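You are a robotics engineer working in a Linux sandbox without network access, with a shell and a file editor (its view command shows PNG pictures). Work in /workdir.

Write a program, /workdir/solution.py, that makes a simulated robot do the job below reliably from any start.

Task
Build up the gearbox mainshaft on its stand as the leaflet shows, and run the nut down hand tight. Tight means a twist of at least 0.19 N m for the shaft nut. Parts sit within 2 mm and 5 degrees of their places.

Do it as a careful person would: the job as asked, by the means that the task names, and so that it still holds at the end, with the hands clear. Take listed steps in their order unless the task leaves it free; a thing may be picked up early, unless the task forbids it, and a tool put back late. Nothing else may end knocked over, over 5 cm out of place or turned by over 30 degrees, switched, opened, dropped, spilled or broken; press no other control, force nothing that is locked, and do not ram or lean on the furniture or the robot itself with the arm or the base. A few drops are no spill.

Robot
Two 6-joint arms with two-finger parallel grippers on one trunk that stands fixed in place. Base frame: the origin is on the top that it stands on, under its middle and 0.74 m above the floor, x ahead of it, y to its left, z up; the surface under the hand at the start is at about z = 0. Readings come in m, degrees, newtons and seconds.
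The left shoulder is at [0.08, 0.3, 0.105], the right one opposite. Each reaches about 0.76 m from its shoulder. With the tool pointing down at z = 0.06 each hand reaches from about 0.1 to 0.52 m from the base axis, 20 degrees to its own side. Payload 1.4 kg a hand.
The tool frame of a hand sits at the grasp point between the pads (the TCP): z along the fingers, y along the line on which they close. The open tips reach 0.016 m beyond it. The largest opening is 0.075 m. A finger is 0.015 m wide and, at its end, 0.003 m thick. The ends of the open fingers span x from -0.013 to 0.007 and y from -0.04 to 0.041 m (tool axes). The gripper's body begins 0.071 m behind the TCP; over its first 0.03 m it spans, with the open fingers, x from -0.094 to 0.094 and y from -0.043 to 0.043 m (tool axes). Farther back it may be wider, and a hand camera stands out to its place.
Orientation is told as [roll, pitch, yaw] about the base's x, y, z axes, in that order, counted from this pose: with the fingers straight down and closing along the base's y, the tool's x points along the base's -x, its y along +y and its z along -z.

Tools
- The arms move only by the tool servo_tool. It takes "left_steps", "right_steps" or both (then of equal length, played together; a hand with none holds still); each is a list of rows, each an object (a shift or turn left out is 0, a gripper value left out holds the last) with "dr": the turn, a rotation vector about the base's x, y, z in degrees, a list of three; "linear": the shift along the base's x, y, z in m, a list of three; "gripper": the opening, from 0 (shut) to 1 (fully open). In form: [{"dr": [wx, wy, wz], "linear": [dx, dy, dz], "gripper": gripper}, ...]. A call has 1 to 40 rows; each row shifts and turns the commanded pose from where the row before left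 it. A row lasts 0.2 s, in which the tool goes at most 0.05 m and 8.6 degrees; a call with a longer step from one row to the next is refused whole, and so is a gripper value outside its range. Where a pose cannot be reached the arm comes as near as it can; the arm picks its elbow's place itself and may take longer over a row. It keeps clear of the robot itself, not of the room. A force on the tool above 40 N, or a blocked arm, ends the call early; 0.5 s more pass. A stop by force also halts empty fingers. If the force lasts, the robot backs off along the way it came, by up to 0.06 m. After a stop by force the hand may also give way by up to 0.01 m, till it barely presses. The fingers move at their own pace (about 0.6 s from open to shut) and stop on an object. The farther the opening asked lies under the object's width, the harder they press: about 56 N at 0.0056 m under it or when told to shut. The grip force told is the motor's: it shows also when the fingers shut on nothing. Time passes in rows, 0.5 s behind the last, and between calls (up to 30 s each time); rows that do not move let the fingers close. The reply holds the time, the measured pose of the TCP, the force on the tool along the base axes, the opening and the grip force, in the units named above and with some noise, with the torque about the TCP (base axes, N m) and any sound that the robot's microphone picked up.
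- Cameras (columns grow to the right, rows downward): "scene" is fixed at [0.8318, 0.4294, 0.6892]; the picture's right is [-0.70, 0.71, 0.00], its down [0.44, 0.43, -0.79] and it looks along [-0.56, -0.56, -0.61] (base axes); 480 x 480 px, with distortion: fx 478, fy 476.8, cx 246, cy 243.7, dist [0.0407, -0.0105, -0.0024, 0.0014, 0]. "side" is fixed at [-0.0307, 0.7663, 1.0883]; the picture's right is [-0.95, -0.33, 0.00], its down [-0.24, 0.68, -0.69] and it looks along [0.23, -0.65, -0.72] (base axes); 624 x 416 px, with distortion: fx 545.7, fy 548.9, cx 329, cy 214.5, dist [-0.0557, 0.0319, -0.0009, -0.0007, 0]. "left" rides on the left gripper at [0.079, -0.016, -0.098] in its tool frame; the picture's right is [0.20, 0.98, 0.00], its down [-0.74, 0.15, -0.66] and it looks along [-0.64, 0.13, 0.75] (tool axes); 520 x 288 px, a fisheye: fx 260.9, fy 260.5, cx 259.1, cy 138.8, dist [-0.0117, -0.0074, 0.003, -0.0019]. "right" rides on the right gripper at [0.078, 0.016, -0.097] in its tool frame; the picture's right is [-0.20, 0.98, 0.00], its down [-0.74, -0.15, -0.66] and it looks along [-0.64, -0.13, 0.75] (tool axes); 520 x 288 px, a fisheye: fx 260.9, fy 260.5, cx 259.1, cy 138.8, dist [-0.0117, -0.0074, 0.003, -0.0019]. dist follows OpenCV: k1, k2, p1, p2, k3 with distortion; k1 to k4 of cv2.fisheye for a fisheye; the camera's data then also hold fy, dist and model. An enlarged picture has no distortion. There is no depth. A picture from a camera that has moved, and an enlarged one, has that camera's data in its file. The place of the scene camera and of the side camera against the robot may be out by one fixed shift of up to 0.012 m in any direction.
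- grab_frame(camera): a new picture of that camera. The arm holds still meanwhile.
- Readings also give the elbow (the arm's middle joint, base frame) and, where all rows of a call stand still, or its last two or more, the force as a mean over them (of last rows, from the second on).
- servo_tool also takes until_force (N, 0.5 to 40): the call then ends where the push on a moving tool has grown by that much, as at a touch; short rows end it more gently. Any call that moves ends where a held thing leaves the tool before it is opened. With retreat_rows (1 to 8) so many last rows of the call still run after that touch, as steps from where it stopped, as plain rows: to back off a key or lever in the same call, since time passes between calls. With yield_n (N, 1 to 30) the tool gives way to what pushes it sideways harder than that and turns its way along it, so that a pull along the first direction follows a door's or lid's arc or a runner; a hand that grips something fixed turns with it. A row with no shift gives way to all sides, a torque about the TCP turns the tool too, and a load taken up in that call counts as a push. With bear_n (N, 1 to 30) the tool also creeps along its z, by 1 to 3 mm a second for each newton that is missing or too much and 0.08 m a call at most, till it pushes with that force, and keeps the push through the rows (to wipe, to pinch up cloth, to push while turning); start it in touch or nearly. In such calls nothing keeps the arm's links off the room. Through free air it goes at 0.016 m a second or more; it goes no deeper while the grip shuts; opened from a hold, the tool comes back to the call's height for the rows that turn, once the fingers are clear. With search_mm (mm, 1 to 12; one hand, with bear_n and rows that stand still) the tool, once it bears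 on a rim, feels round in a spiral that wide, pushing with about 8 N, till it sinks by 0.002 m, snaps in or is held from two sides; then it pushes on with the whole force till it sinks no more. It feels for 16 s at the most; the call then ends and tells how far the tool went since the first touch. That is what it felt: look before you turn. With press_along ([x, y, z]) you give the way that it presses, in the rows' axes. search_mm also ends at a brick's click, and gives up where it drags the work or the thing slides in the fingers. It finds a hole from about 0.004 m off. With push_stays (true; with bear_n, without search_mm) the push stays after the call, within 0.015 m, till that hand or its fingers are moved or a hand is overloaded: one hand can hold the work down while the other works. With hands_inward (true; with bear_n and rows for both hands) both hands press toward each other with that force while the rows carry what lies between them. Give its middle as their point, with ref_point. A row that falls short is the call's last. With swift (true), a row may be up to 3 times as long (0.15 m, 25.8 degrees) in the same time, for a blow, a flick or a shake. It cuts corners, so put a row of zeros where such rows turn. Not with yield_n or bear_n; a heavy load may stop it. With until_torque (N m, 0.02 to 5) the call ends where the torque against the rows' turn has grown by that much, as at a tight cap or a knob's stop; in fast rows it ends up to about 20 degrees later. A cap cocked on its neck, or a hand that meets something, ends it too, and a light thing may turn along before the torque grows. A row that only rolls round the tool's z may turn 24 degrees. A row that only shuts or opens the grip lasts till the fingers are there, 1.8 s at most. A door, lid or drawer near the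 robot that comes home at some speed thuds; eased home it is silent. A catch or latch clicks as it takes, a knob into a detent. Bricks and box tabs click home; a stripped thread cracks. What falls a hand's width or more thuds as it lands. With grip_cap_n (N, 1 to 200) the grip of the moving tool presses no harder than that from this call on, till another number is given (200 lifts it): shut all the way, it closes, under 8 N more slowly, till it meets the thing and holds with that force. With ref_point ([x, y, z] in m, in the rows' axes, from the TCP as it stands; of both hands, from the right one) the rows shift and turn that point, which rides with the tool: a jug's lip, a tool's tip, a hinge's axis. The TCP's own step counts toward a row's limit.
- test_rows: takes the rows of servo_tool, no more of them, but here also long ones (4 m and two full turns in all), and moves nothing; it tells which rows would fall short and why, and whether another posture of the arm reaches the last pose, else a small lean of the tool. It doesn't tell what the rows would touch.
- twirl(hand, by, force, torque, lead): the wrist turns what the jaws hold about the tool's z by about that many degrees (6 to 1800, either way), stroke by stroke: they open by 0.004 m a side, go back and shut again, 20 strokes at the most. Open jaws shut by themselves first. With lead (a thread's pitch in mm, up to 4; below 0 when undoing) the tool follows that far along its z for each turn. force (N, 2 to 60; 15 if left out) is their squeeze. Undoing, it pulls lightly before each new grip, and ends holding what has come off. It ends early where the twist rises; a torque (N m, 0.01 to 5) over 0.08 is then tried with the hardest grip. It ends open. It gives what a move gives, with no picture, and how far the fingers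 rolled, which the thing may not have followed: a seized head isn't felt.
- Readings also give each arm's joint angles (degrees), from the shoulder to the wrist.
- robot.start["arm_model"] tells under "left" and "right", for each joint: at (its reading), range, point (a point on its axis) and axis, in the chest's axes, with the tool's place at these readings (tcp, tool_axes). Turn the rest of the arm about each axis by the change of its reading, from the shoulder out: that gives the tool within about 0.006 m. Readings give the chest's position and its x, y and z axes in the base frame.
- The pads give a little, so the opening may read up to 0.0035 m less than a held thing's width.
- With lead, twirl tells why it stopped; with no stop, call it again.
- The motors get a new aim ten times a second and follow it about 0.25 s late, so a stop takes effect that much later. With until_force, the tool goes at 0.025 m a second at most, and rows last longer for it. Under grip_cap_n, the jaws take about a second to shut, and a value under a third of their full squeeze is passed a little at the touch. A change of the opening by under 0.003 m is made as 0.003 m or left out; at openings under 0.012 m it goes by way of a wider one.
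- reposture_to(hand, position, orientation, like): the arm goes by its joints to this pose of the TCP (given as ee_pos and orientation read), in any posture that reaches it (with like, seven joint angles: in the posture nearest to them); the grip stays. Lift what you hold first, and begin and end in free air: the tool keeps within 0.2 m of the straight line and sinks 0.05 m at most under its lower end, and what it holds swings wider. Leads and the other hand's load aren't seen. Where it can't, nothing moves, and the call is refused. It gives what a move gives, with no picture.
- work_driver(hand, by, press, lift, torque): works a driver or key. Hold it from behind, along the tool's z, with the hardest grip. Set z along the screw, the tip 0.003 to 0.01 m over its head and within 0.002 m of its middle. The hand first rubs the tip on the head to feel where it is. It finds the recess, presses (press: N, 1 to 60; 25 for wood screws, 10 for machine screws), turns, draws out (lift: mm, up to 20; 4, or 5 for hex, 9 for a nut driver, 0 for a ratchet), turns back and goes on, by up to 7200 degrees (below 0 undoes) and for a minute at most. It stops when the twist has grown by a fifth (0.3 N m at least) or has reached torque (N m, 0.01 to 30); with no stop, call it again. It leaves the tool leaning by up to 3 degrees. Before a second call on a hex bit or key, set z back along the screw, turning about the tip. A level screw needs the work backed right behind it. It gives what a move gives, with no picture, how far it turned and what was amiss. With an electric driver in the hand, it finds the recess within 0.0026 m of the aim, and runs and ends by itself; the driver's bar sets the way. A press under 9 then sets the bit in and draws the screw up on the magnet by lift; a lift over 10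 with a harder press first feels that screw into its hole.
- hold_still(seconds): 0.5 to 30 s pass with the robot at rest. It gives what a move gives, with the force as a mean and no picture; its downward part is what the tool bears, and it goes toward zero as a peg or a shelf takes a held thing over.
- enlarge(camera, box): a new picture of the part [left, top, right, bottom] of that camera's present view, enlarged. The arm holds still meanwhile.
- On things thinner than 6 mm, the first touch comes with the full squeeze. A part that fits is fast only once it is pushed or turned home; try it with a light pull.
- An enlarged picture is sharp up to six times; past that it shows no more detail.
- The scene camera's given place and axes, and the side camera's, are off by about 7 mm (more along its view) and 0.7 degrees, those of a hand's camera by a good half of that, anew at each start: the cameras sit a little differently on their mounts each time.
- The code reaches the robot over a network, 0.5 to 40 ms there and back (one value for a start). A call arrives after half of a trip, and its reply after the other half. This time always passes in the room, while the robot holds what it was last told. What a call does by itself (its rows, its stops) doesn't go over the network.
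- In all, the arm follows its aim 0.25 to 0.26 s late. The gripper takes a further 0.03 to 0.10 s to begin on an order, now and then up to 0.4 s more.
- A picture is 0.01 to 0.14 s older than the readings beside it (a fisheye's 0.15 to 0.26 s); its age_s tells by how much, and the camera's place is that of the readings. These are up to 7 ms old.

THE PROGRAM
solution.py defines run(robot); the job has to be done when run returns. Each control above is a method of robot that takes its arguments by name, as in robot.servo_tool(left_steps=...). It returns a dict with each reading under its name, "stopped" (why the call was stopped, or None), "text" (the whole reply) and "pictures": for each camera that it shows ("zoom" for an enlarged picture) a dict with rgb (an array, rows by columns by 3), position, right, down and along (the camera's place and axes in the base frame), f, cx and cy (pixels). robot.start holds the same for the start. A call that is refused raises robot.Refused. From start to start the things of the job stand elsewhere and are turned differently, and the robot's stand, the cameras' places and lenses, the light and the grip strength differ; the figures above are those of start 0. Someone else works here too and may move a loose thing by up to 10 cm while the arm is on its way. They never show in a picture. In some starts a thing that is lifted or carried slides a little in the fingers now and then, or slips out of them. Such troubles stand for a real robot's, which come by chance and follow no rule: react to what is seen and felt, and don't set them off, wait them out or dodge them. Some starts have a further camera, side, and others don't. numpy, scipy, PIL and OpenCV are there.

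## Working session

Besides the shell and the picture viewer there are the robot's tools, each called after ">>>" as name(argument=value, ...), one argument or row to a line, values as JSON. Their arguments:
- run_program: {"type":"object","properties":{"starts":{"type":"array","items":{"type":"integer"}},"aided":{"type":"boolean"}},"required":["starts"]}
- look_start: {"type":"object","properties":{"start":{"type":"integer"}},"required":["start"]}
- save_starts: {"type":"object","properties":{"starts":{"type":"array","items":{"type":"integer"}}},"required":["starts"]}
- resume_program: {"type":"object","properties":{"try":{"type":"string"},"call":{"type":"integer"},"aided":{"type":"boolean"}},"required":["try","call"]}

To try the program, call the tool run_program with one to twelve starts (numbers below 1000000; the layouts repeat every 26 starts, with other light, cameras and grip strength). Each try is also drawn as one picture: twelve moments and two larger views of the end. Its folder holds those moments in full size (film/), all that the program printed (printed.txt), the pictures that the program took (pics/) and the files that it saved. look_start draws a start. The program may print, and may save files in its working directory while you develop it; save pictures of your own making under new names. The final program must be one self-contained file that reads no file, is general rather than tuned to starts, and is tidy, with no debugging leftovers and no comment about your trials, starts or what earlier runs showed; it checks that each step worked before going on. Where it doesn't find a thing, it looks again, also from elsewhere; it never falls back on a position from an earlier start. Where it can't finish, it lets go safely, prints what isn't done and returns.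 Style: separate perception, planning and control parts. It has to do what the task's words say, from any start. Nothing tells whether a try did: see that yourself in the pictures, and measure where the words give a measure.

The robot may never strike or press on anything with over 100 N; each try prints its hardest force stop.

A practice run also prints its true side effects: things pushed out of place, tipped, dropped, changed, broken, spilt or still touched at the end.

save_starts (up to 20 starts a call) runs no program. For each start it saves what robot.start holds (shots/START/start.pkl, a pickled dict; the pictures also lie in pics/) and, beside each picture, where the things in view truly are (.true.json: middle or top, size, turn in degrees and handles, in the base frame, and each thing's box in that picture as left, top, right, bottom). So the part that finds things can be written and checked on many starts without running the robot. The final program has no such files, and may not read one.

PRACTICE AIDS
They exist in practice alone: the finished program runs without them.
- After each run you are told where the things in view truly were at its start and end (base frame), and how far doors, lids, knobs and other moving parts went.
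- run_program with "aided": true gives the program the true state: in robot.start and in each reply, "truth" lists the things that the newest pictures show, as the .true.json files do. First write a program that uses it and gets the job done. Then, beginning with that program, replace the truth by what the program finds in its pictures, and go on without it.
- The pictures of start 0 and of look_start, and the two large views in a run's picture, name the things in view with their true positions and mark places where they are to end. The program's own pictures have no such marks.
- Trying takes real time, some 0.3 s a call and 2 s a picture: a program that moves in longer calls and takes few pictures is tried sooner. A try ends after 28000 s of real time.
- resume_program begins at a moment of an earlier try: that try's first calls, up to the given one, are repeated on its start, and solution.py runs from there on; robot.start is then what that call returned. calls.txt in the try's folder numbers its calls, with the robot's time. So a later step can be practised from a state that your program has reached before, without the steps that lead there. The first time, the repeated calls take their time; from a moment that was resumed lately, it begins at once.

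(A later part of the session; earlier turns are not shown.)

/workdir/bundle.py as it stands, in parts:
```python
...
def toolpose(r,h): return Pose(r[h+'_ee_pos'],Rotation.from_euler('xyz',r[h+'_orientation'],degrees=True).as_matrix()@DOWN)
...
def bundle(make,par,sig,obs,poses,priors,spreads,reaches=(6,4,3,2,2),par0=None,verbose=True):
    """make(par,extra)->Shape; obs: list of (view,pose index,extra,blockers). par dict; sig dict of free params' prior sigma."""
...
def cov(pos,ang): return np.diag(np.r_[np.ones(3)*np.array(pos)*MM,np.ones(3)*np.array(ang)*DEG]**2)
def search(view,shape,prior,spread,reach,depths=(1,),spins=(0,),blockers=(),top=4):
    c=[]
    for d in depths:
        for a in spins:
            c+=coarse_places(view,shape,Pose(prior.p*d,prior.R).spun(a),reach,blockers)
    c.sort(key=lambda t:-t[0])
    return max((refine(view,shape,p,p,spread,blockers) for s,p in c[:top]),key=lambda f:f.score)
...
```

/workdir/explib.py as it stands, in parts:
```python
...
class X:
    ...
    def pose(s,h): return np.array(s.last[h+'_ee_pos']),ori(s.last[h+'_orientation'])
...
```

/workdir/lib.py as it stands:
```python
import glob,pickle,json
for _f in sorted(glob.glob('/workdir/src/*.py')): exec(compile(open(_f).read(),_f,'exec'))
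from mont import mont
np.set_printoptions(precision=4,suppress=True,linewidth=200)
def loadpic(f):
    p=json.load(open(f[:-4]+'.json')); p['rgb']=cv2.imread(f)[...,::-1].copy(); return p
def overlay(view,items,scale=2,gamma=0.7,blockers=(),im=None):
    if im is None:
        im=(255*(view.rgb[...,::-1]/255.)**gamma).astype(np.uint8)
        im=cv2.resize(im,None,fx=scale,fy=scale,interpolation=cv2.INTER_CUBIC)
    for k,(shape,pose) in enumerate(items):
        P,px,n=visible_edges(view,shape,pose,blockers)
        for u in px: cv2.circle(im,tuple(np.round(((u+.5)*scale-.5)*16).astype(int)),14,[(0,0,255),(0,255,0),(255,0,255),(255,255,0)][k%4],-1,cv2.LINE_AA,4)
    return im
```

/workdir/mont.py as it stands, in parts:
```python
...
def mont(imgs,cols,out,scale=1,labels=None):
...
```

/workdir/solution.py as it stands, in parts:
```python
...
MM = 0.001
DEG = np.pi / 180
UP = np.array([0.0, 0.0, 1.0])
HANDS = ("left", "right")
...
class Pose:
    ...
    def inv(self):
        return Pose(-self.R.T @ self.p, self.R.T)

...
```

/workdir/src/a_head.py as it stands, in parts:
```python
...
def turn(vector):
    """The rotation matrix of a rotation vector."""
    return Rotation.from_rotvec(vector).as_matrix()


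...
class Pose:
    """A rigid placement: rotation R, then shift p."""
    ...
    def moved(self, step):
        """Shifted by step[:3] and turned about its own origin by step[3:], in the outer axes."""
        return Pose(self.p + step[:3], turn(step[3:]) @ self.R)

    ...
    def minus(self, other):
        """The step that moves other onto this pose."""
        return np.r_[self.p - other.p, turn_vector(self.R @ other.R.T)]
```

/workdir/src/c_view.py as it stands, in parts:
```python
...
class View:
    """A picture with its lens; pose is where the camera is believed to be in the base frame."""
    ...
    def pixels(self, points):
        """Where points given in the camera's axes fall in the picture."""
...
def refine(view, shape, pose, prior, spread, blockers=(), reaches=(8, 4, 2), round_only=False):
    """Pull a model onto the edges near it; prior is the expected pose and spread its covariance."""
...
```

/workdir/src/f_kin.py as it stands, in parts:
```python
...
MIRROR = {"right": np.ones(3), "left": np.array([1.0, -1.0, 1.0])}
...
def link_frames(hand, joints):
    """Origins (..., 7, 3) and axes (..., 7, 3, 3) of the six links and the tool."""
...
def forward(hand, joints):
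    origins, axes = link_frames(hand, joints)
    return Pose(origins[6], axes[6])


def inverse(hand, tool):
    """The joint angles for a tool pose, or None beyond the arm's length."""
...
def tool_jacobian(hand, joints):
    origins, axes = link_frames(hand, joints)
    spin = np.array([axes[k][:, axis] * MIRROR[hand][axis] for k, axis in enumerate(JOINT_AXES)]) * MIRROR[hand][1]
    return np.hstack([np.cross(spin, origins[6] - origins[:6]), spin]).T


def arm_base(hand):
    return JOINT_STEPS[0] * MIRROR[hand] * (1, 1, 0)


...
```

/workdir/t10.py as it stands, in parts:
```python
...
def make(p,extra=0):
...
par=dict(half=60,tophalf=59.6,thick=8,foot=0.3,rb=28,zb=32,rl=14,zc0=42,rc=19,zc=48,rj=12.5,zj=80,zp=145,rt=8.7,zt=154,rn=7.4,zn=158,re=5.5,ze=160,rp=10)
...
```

View /workdir/v/a.png

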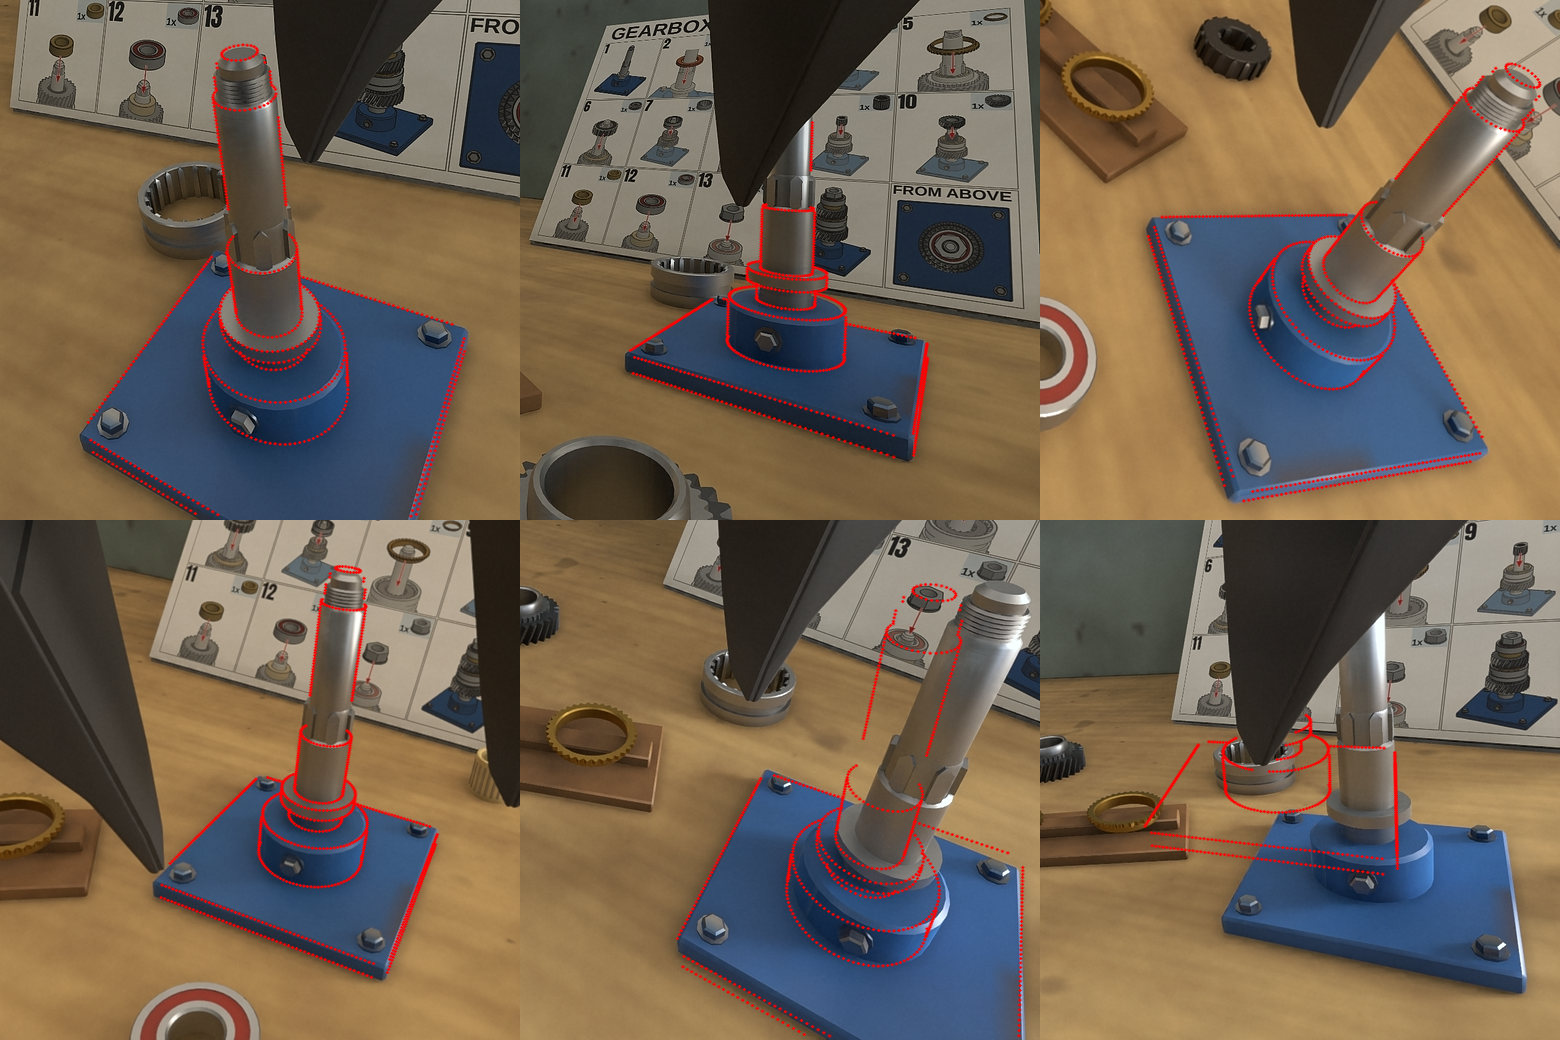

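```bash
cd /workdir && cat > t11.py <<'EOF'
from t10 import *
R=pickle.load(open('standfit.pkl','rb'))
X=[x for s in R for x in R[s][1] if x[5].score>.45][::2]
obs=[(View(x[4]),k,0,x[6]) for k,x in enumerate(X)]; poses=[x[5].pose for x in X]
sig={k:1.5 for k in par}; sig['half']=.01; sig['foot']=.01
par.update(ze=159,zn=157,zt=152.5,zp=144)
p,poses,sc=bundle(make,par,sig,obs,poses,poses,[cov(10,3)]*len(X),reaches=(5,4,3,3,2,2))
pickle.dump(p,open('standpar.pkl','wb'))
ims=[]
for k in (1,16,30,40):
    v=obs[k][0]; im=overlay(v,[(make(p),poses[k])],2.5,.8,obs[k][3]); c=(v.pixels(poses[k](np.array([0,0,.09])))*2.5).astype(int)
    x0=np.clip(c[0]-200,0,900); y0=np.clip(c[1]-450,0,300); ims.append(im[y0:y0+1000,x0:x0+400][::-1,::-1])
mont(ims,4,'v/a.png')
EOF
time python3 t11.py
```

```text
scores [0.61 0.6  0.59 0.69 0.69 0.63 0.67 0.7  0.65 0.57 0.62 0.65 0.67 0.68 0.66 0.59 0.63 0.6  0.69 0.67 0.65 0.61 0.69 0.58 0.7  0.68 0.6  0.68 0.6  0.65 0.62 0.63 0.55 0.53 0.76 0.67 0.64 0.59 0.73
 0.63] rms 0.45
half=60.00(0.01), tophalf=58.87(0.03), thick=9.32(0.04), foot=0.30(0.01), rb=28.26(0.02), zb=29.79(0.05), rl=11.51(0.04), zc0=43.34(0.06), rc=18.98(0.02), zc=49.29(0.06), rj=12.42(0.02), zj=80.17(0.08), zp=146.26(0.11), rt=8.52(0.06), zt=152.50(1.50), rn=6.93(0.06), zn=157.00(1.50), re=4.86(0.09), ze=159.60(0.11), rp=9.94(0.02)
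real	0m4.504s
user	0m4.476s
sys	0m0.296s
```

View /workdir/v/a.png

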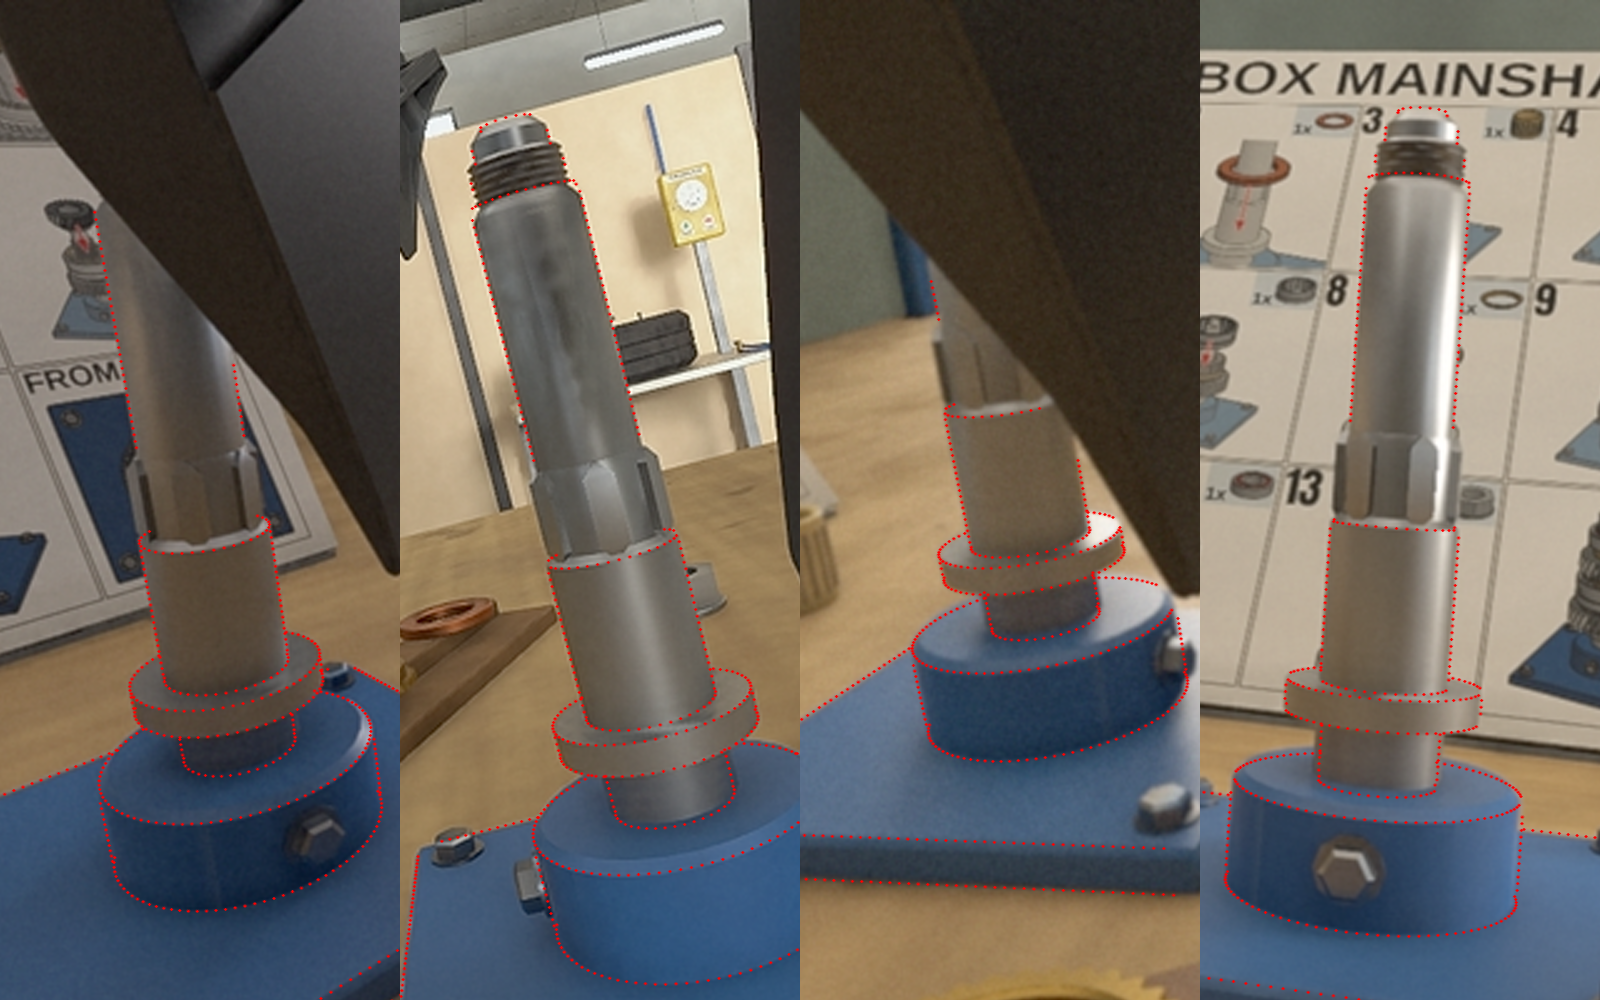

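```bash
cd /workdir && cat > t12.py <<'EOF'
from t10 import *
p=pickle.load(open('standpar.pkl','rb'))
for k in p:
    if k[0]=='z' or k in('thick','foot'): p[k]+=.7
sh=make(p); R=pickle.load(open('standfit.pkl','rb')); D={}
for s,(M,res) in R.items():
    for h in HANDS:
        rr=[x for x in res if x[0]==h]; good=[x for x in rr if x[5].score>.45]; out=[]
        W=[toolpose(x[1],h)@M[h][0]@x[5].pose for x in good]
        for x in rr:
            v=View(x[4]); f=x[5]
            if f.score<.45:
                g=min(range(len(good)),key=lambda k:np.abs(inverse(h,toolpose(good[k][1],h))-inverse(h,toolpose(x[1],h))).sum())
                f=search(v,sh,(toolpose(x[1],h)@M[h][0]).inv@W[g],cov(10,3),50,depths=(.96,1,1.04),blockers=x[6])
            f=refine(v,sh,f.pose,f.pose,cov(10,3),x[6],(8,6,4,3,2,2))
            if f.score>.45: out.append((x[1],x[2],x[3],f))
        D[s,h]=(M[h][0],out); print(s,h,len(out),len(rr),np.sqrt(np.diag(np.linalg.inv(out[0][3].information)))/([MM]*3+[DEG]*3))
pickle.dump(D,open('standobs.pkl','wb'))
EOF
python3 t12.py; cat > t13.py <<'EOF'
from bundle import *
from scipy.optimize import least_squares
D=pickle.load(open('standobs.pkl','rb'))
MASS=[(1,(0,0,.13),1.2),(2,(-.05,0,.12),1.0),(3,(0,0,.06),.4),(4,(0,.02,0),.35),(6,(-.03,0,-.09),.75)]
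def gravity(h,q):
    O,A=link_frames(h,q); J=tool_jacobian(h,q); tau=np.zeros(6)
    for l,c,m in MASS:
        c=O[l]+A[l]@(np.array(c)*(MIRROR[h] if l<6 else 1))
        for j in range(min(l+1,6)): tau[j]+=J[3:,j]@np.cross(c-O[j],[0,0,-9.81*m])
    return tau
def solve(key,feats,verbose=False):
    s,h=key; M,out=D[key]
    Q=np.array([inverse(h,toolpose(o[0],h)) for o in out]); G=np.array([gravity(h,q) for q in Q]); S=np.array([o[1] for o in out]); L=np.array([o[2] for o in out])-Q
    W=[toolpose(o[0],h)@M@o[3].pose for o in out]; x0=np.r_[np.mean([w.p[:2] for w in W],0),W[0].yaw]
    F={'off':np.ones_like(Q),'grav':G/np.array([1,4,4,1,.5,.5]),'sgn':np.tanh(G/.05),'sense':S,'lag':L/DEG,'lin':Q-Q.mean(0),'sin':np.sin(Q),'cos':np.cos(Q)}
    jf=[f for f in feats if f in F]; n=6*len(jf)
    def res(x,raw=False):
        St=Pose([x[0],x[1],0],turn(UP*x[2])); P=x[3:3+n].reshape(-1,6); dq=sum(F[f]*P[k] for k,f in enumerate(jf))*DEG if jf else 0*Q; e=[]
        m=x[3+n:9+n]*np.r_[[MM]*3,[DEG]*3]*('mount' in feats); b=x[9+n:15+n]*np.r_[[MM]*3,[DEG]*3]*('base' in feats)
        for k,o in enumerate(out):
            T=Pose().moved(b)@forward(h,Q[k]+dq[k]); true=St@o[3].pose.inv@M.moved(m).inv
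            d=true.minus(T); e.append(np.r_[d[:3]/MM,T.R.T@d[3:]/DEG])
        e=np.array(e)
        return e if raw else np.r_[(e/[.5,.5,.5,.15,.15,.15]).ravel(),x[3:3+n]/2,x[3+n:9+n]/[.7,.7,.7,.3,.3,.3],x[9+n:]/[2,2,2,.5,.5,.5]]
    r=least_squares(res,np.r_[x0,np.zeros(n+12)],x_scale=np.r_[.001,.001,.02,np.ones(n+12)]); e=res(r.x,True)
    if verbose:
        print(key,'stand',r.x[:2],np.degrees(r.x[2]).round(1))
        for k,f in enumerate(jf): print('   ',f,r.x[3+6*k:9+6*k].round(2))
        if 'mount' in feats: print('    mount',r.x[3+n:9+n].round(2))
        if 'base' in feats: print('    base',r.x[9+n:].round(2))
    return e
if __name__=='__main__':
  for feats in ([],['off'],['off','mount'],['off','mount','grav'],['off','mount','sense'],['off','mount','sgn'],['off','mount','grav','sense'],['off','mount','grav','sense','sgn'],['off','mount','grav','sense','sgn','lin']):
    e=np.vstack([solve(k,feats) for k in D if len(D[k][1])>20]); print(feats,np.sqrt((e**2).mean(0)).round(2))
EOF
python3 t13.py
```

```text
1 left 28 28 [0.1287 0.0936 0.4319 0.1459 0.1668 0.0732]
1 right 28 28 [0.0845 0.0932 0.2667 0.1575 0.1383 0.0648]
3 left 12 12 [0.0944 0.0911 0.2873 0.1295 0.1326 0.0644]
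3 right 28 28 [0.1174 0.1301 0.2508 0.1245 0.112  0.0791]
8 left 12 12 [0.0921 0.0886 0.2731 0.1269 0.1279 0.0617]
8 right 28 28 [0.0823 0.0838 0.3389 0.1648 0.1616 0.055 ]
[] [2.84 4.52 2.38 1.94 1.91 1.29]
['off'] [1.24 1.04 1.58 0.37 0.27 0.25]
['off', 'mount'] [0.95 0.73 1.43 0.25 0.32 0.26]
['off', 'mount', 'grav'] [0.93 0.68 1.35 0.23 0.3  0.27]
['off', 'mount', 'sense'] [0.89 0.62 1.4  0.23 0.31 0.23]
['off', 'mount', 'sgn'] [0.92 0.72 1.43 0.25 0.31 0.25]
['off', 'mount', 'grav', 'sense'] [0.87 0.57 1.32 0.21 0.29 0.24]
['off', 'mount', 'grav', 'sense', 'sgn'] [0.84 0.56 1.32 0.21 0.28 0.23]
['off', 'mount', 'grav', 'sense', 'sgn', 'lin'] [0.8  0.56 1.31 0.2  0.28 0.21]
```

```bash
cd /workdir && cat > t14.py <<'EOF'
from t13 import *
for feats in (['off','base'],['off','mount','base'],['off','mount','base','sense'],['off','mount','base','grav'],['off','mount','base','grav','sense']):
    e=np.vstack([solve(k,feats) for k in D if len(D[k][1])>20]); print(feats,np.sqrt((e**2).mean(0)).round(2))
for k in D:
    if len(D[k][1])>20: e=solve(k,['off','mount','base','grav','sense'],True)
M,out=D[k]
for o,x in zip(out,e): print(x.round(1),(inverse(k[1],toolpose(o[0],k[1]))/DEG).round(0),round(np.linalg.norm(o[3].pose.p),2),round(o[3].score,2))
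EOF
python3 t14.py
```

```text
['off', 'base'] [0.72 0.66 0.69 0.23 0.18 0.2 ]
['off', 'mount', 'base'] [0.71 0.61 0.69 0.21 0.17 0.2 ]
['off', 'mount', 'base', 'sense'] [0.61 0.5  0.63 0.19 0.16 0.17]
['off', 'mount', 'base', 'grav'] [0.67 0.54 0.62 0.17 0.15 0.19]
['off', 'mount', 'base', 'grav', 'sense'] [0.57 0.42 0.57 0.16 0.14 0.15]
(1, 'left') stand [ 0.301  -0.0017] -0.0
    off [ 0.19  0.54  0.01 -0.92 -0.03  0.53]
    grav [ 0.    0.27  0.19  0.26  0.51 -0.03]
    sense [-0.13 -0.07 -0.03 -0.08 -0.09 -0.09]
    mount [ 0.37  0.11  1.41  0.03  0.04 -0.07]
    base [ 0.    0.   -1.52  0.15 -1.38 -0.  ]
(1, 'right') stand [0.3082 0.0015] 0.0
    off [ 0.   -0.    0.83 -2.52 -0.09  0.74]
    grav [-0.    0.22 -0.4   0.6   0.34  0.33]
    sense [-0.11 -0.08 -0.04 -0.03 -0.07 -0.08]
    mount [ 0.56  0.29  1.44  0.07 -0.07 -0.06]
    base [ 0.   -0.   -0.06 -0.13 -0.71  0.  ]
(3, 'right') stand [ 0.3022 -0.0983] 0.6
    off [ 0.29  0.59 -1.73 -1.72 -0.74 -1.6 ]
    grav [ 0.    0.52  1.53 -0.01  0.51  0.83]
    sense [-0.1  -0.04 -0.03 -0.05 -0.06 -0.08]
    mount [ 0.05  0.04  0.45 -0.01  0.16 -0.05]
    base [-0.    0.   -1.99  0.02 -1.62 -0.  ]
(8, 'right') stand [ 0.315  -0.1017] 0.4
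    off [ 0.1   0.01 -0.07 -4.36 -0.79 -5.53]
    grav [0.   0.28 0.25 0.29 0.44 0.41]
    sense [-0.11 -0.06 -0.06 -0.08  0.   -0.1 ]
    mount [ 0.53 -0.1   1.53  0.16  0.05 -0.06]
    base [-0.    0.   -1.29 -0.23 -0.89 -0.  ]
[ 0.2  0.1  0.9 -0.4  0.1 -0.2] [ 62. -29. 139.  49. 122.  54.] 0.25 0.64
[-1.   0.   0.5  0.   0.1 -0. ] [ 89. -22. 121.  65. 113.  40.] 0.35 0.7
[-0.1  0.3 -0.1 -0.1 -0.2  0.1] [ 27. -29. 122.  72.  73. -11.] 0.32 0.68
[-0.1  0.4 -0.6 -0.   0.2  0. ] [ 37. -26. 115.  69. 104.   5.] 0.31 0.73
[-0.1 -0.5  0.2  0.2  0.1 -0.1] [  8. -27. 117.  70.  63. -60.] 0.32 0.65
[ 0.4 -0.1  0.4  0.3  0.1  0. ] [ -2. -36. 138.  71.  52. -78.] 0.3 0.65
[ 1.1 -0.2  0.1 -0.2 -0.1  0.2] [ 69. -37. 122.  67.  98.   7.] 0.33 0.65
[-0.   0.1 -1.1  0.4  0.  -0.3] [ 70. -21. 122.  66. 116.  68.] 0.31 0.66
[-0.1  0.2  0.7  0.2 -0.  -0.2] [63.  5. 90. 75. 99. 23.] 0.3 0.62
[-0.   0.7 -0.1 -0.1 -0.2  0. ] [ 29. -28. 124.  63.  74.   1.] 0.29 0.67
[ 0.3 -0.3 -1.4 -0.1  0.2  0.1] [ 66. -15. 103.  76. 100.  -8.] 0.32 0.69
[ 0.9  0.3 -0.8  0.3 -0.2 -0.2] [ 86. -25. 125.  62. 129.  76.] 0.33 0.65
[-1.   0.2  0.8 -0.2 -0.1 -0.2] [ 84. -30. 134.  66. 120.  50.] 0.33 0.63
[ 1.  -1.3  2.  -0.5 -0.2 -0.4] [ 94. -20. 135.  61. 137.  68.] 0.31 0.55
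[ 1.9 -1.3  0.3 -0.1 -0.1  0.4] [ 61. -39. 124.  66.  97.   8.] 0.33 0.69
[-0.8  0.3  0.2 -0.1  0.   0.2] [ 29. -20. 114.  82.  63. -66.] 0.28 0.68
[-1.  -0.2 -0.6 -0.2 -0.2  0.2] [ 27. -35. 121.  73.  81. -25.] 0.33 0.71
[-1.  -0.1  0.  -0.   0.1  0.2] [ 70. -23. 116.  78. 110.  35.] 0.34 0.67
[-0.9  0.1  0.2  0.1 -0.  -0.3] [ 83. -29. 121.  62. 110.  44.] 0.35 0.72
[-0.   0.  -0.8 -0.1 -0.1  0.1] [ 32. -18. 112.  80.  73.   4.] 0.33 0.7
[-0.1  0.  -0.9 -0.1 -0.1  0.3] [ 23. -27. 121.  65.  90. -28.] 0.31 0.73
[ 0.4  0.1  0.1  0.2  0.1 -0.1] [  5.  -6. 112.  77.  53. -76.] 0.27 0.62
[-1.1  0.5  0.2  0.   0.2  0.1] [ 65. -19. 115.  76.  97.  -3.] 0.32 0.69
[ 0.3 -0.3 -0.5  0.   0.1  0. ] [  7. -24. 119.  74.  74. -18.] 0.33 0.74
[-0.3  0.9  0.8  0.1 -0.2 -0.1] [47. -1. 92. 81. 99. 58.] 0.3 0.58
[-0.1  0.   0.   0.2  0.   0.1] [ 53. -28. 124.  63.  84. -37.] 0.27 0.67
[ 0.7  0.2 -0.1  0.2  0.1 -0. ] [ 17. -14. 113.  65.  77. -48.] 0.29 0.66
[ 0.3 -0.2 -0.4  0.1  0.  -0. ] [ 10. -14. 116.  71.  73. -26.] 0.3 0.74
```

```bash
cd /workdir && cat > t15.py <<'EOF'
from t13 import *
keys=list(D); starts=sorted({k[0] for k in keys}); dat={}
for key in keys:
    s,h=key; M,out=D[key]
    Q=np.array([inverse(h,toolpose(o[0],h)) for o in out]); G=np.array([gravity(h,q) for q in Q]); S=np.array([o[1] for o in out])
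    dat[key]=(M,Q,G,S,np.array([o[3].pose.p for o in out]),np.array([o[3].pose.R for o in out]))
print('G mean',dat[keys[1]][2].mean(0),dat[keys[1]][2].std(0))
def fit(shared,own,show=True):
    names=[('st',s,3,None) for s in starts]+[(n,None,k,sd) for n,k,sd in shared]+[(n,key,k,sd) for key in keys for n,k,sd in own]
    idx={};n=0;sd=[]
    for nm,key,k,s in names: idx[nm,key]=slice(n,n+k); n+=k; sd+=list(np.ones(k)*(1e3 if s is None else np.array(s)))
    sd=np.array(sd)
    def res(x,raw=False):
        E=[]
        for key in keys:
            s,h=key; M,Q,G,S,P,R=dat[key]
            g=lambda nm,k=6:sum((x[idx[nm,kk]] for kk in(None,key) if (nm,kk) in idx),np.zeros(k))
            st=x[idx['st',s]]; St=Pose([.3+st[0]*MM,st[1]*MM,0],turn(UP*st[2]*DEG))
            O,A=link_frames(h,Q+(g('off')+g('grav')*G+g('sense')*S+g('sgn')*np.tanh(G/.05)+g('gain')*Q)*DEG)
            u=np.r_[[MM]*3,[DEG]*3]; B=Pose(arm_base(h)).moved(g('base')*u)@Pose(-arm_base(h)); Mm=M.moved(g('mount')*u)
            ln=g('len',3); Tp=O[:,6]+MM*(A[:,1,:,2]*ln[0]+A[:,2,:,2]*ln[1]+A[:,3,:,2]*ln[2])
            Cp=B(Tp+A[:,6]@Mm.p); CR=B.R@A[:,6]@Mm.R
            Wp=Cp+np.einsum('kij,kj->ki',CR,P*(1+g('scale',1)/100)); WR=CR@R
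            dr=Rotation.from_matrix(WR@St.R.T).as_rotvec()
            E.append(np.c_[(Wp+WR@[0,0,.04]-St.p-UP*.04)/MM,dr/DEG])
        E=np.vstack(E)
        return E if raw else np.r_[(E/[.5,.5,.5,.15,.15,.15]).ravel(),x/sd]
    r=least_squares(res,np.zeros(n),loss='soft_l1'); e=res(r.x,True)
    print([a[0] for a in shared],[a[0] for a in own],'cost %.0f'%r.cost,np.sqrt((e**2).mean(0)).round(2))
    if show:
        for (nm,key),s in sorted(idx.items(),key=lambda t:t[0][0]): print('  ',nm,key,r.x[s].round(2))
sh=[('scale',1,1),('mount',6,[2,2,2,.3,.3,.3]),('grav',6,[.01,.5,.5,1,1,1]),('sense',6,.2)]
ow=[('off',6,[1,1,1,3,3,3]),('mount',6,[.4,.4,.7,.15,.15,.15])]
fit(sh,ow,False)
fit(sh+[('len',3,3)],ow,False)
fit(sh+[('base',6,[3,3,3,1,1,1])],ow,False)
fit(sh,ow+[('base',6,[3,3,3,1,1,1])],False)
fit(sh,ow+[('grav',6,[.01,.3,.3,1,1,1])],False)
fit(sh,ow+[('gain',6,1)],False)
fit(sh+[('sgn',6,.3),('gain',6,1)],ow+[('base',6,[3,3,3,1,1,1])],False)
fit(sh,ow+[('base',6,[3,3,3,1,1,1])])
EOF
time python3 t15.py
```

```text
G mean [0.     4.0788 5.3221 0.4168 0.0074 0.0031] [0.     1.9592 0.2967 0.2748 0.1904 0.0148]
['scale', 'mount', 'grav', 'sense'] ['off', 'mount'] cost 714 [0.82 0.7  1.16 0.31 0.28 0.22]
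['scale', 'mount', 'grav', 'sense', 'len'] ['off', 'mount'] cost 711 [0.82 0.7  1.15 0.31 0.28 0.22]
['scale', 'mount', 'grav', 'sense', 'base'] ['off', 'mount'] cost 401 [0.71 0.58 0.7  0.18 0.16 0.19]
['scale', 'mount', 'grav', 'sense'] ['off', 'mount', 'base'] cost 358 [0.65 0.53 0.67 0.17 0.14 0.18]
['scale', 'mount', 'grav', 'sense'] ['off', 'mount', 'grav'] cost 685 [0.79 0.69 1.11 0.3  0.27 0.22]
['scale', 'mount', 'grav', 'sense'] ['off', 'mount', 'gain'] cost 661 [0.77 0.71 1.12 0.3  0.25 0.21]
['scale', 'mount', 'grav', 'sense', 'sgn', 'gain'] ['off', 'mount', 'base'] cost 332 [0.63 0.53 0.55 0.16 0.13 0.17]
['scale', 'mount', 'grav', 'sense'] ['off', 'mount', 'base'] cost 358 [0.65 0.53 0.67 0.17 0.14 0.18]
   base (1, 'left') [ 0.43  1.    0.13  0.14 -1.43  0.21]
   base (1, 'right') [-0.43 -1.    1.78  0.11 -0.91  0.29]
   base (3, 'left') [ 1.26 -1.2  -1.59 -0.08 -0.79  0.95]
   base (3, 'right') [-1.26  1.2   1.67  0.12 -1.54  0.84]
   base (8, 'left') [ 1.44 -1.63 -2.17  0.17 -0.98  1.4 ]
   base (8, 'right') [-1.44  1.63 -1.29 -0.12 -0.93  1.1 ]
   grav None [-0.    0.06  0.02  0.39  1.02  0.63]
   mount None [ 0.5   0.06  2.04  0.09  0.05 -0.14]
   mount (1, 'left') [-0.04 -0.01 -0.16 -0.01  0.02  0.  ]
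   mount (1, 'right') [-0.13 -0.05  0.21 -0.01 -0.05  0.01]
   mount (3, 'left') [ 0.18  0.17 -0.24 -0.1  -0.07 -0.05]
   mount (3, 'right') [-0.13 -0.05  0.24 -0.03  0.1   0.01]
   mount (8, 'left') [ 0.17  0.01 -0.2   0.11 -0.02 -0.01]
   mount (8, 'right') [-0.01 -0.05  0.37  0.08  0.06  0.01]
   off (1, 'left') [-0.21  0.61  0.05 -0.86 -0.01  0.47]
   off (1, 'right') [ 0.29  0.22  0.32 -2.55 -0.12  0.84]
   off (3, 'left') [-0.95  0.22  0.49  3.79  0.12 -2.92]
   off (3, 'right') [ 0.83  0.87  0.3  -2.1  -0.73 -1.6 ]
   off (8, 'left') [-1.4   0.63 -0.19  3.42  0.14  1.47]
   off (8, 'right') [ 1.1   0.14 -0.41 -3.85 -0.81 -5.55]
   scale None [-0.25]
   sense None [-0.11 -0.07 -0.03 -0.04 -0.05 -0.07]
   st 1 [4.13 2.44 0.58]
   st 3 [ -3.56 -91.26   2.06]
   st 8 [  5.35 -91.01   2.62]
real	1m12.558s
user	1m55.465s
sys	0m0.196s
```

```bash
cd /workdir && cat > t16.py <<'EOF'
from bundle import *
import sys
P=sum([pickle.load(open(f'runs/{r}/parts.pkl','rb')) for r in('007_start3','007_start21')],[])
ims=[P[int(i)][4]['rgb'][::-1,::-1,::-1] for i in sys.argv[1:]]
mont([(255*(i/255.)**.7).astype(np.uint8) for i in ims],3,'v/a.png',labels=sys.argv[1:])
EOF
python3 t16.py 12 13 14 40 41 42 && cp v/a.png v/b.png && python3 t16.py 18 35 36 51 52 53
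```

```text
(no output)
```

View /workdir/v/b.png

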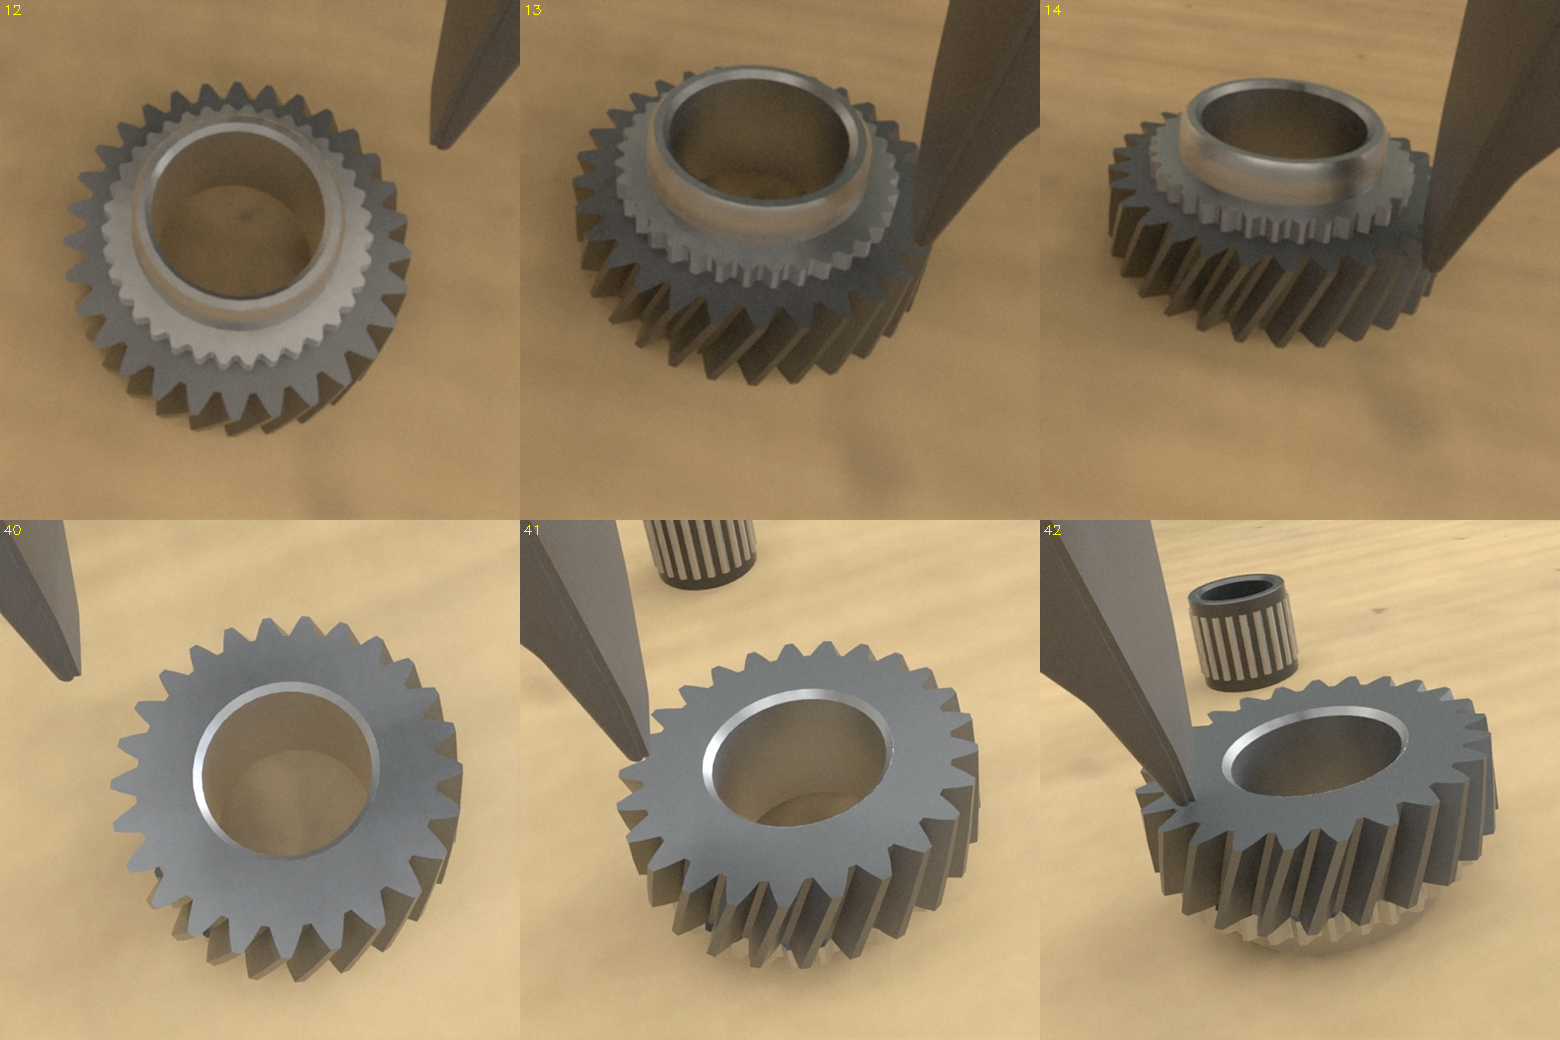

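View /workdir/v/a.png

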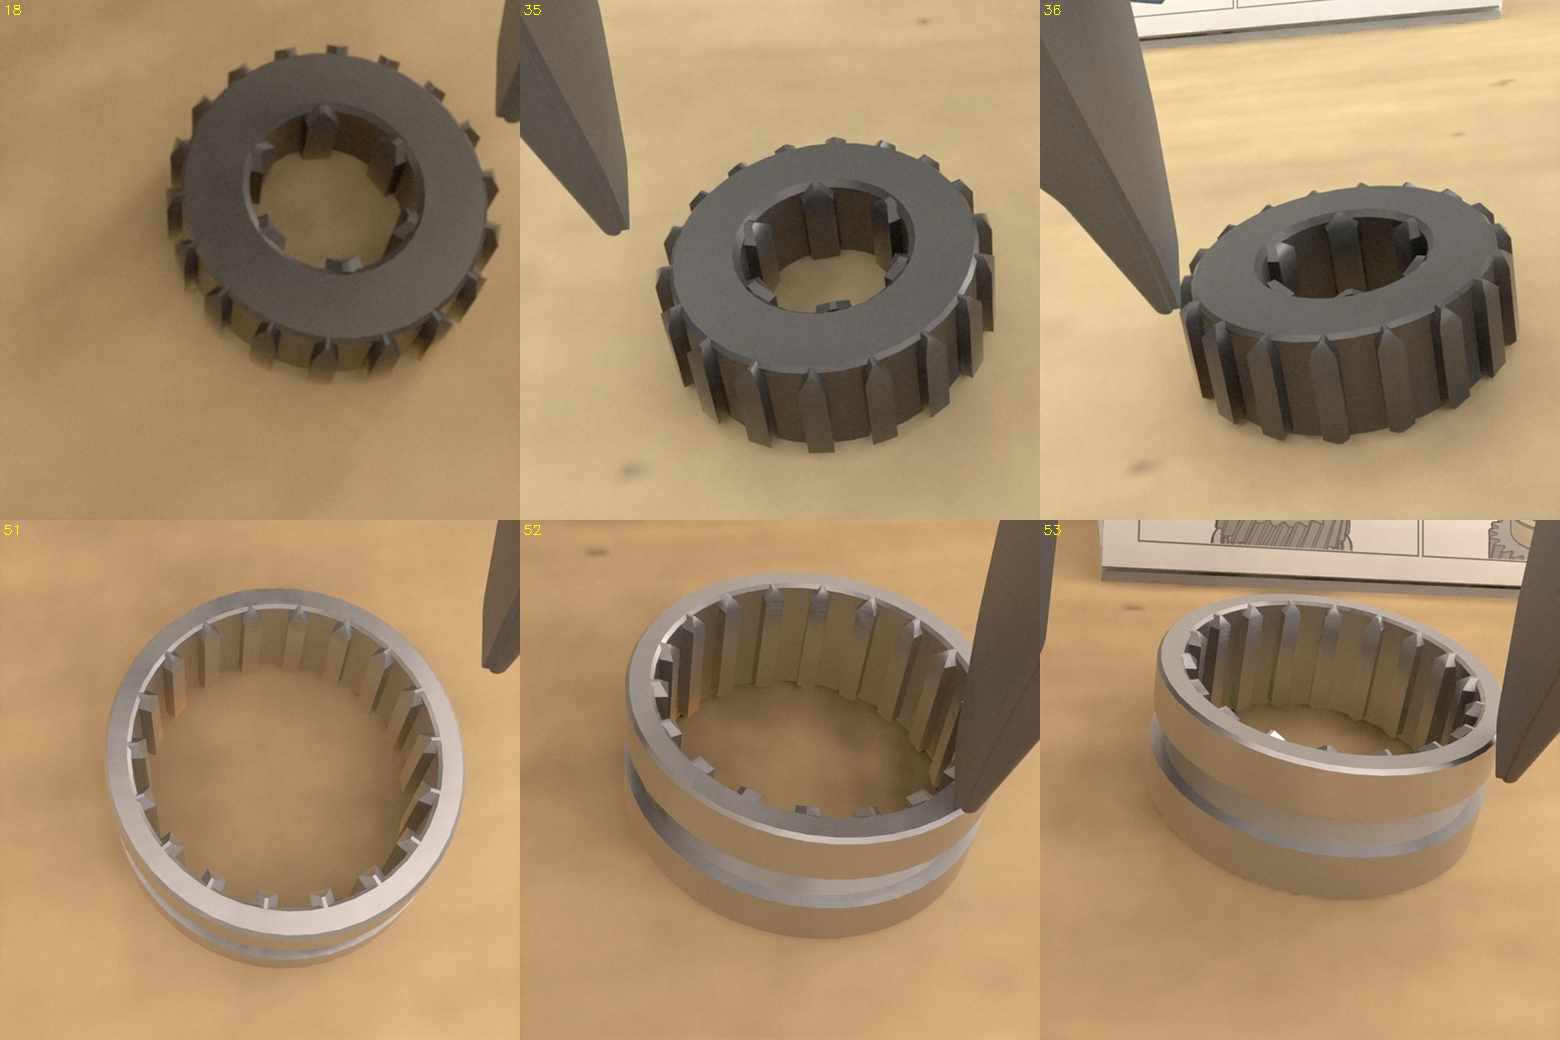

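```bash
cd /workdir && python3 - <<'EOF'
from bundle import *
P=sum([pickle.load(open(f'runs/{r}/parts.pkl','rb')) for r in('007_start3','007_start21')],[])
ids=[48,49,50,17,54,55,56,24,46,47,1,2,38,39,44,45,9,10,58,59]
ims=[cv2.resize((255*(P[i][4]['rgb'][::-1,::-1,::-1]/255.)**.8).astype(np.uint8)[40:480,50:490],(392,392),interpolation=cv2.INTER_AREA) for i in ids]
mont(ims[:8],4,'v/a.png',labels=ids); mont(ims[8:],4,'v/b.png',labels=ids[8:])
EOF
```

```text
(no output)
```

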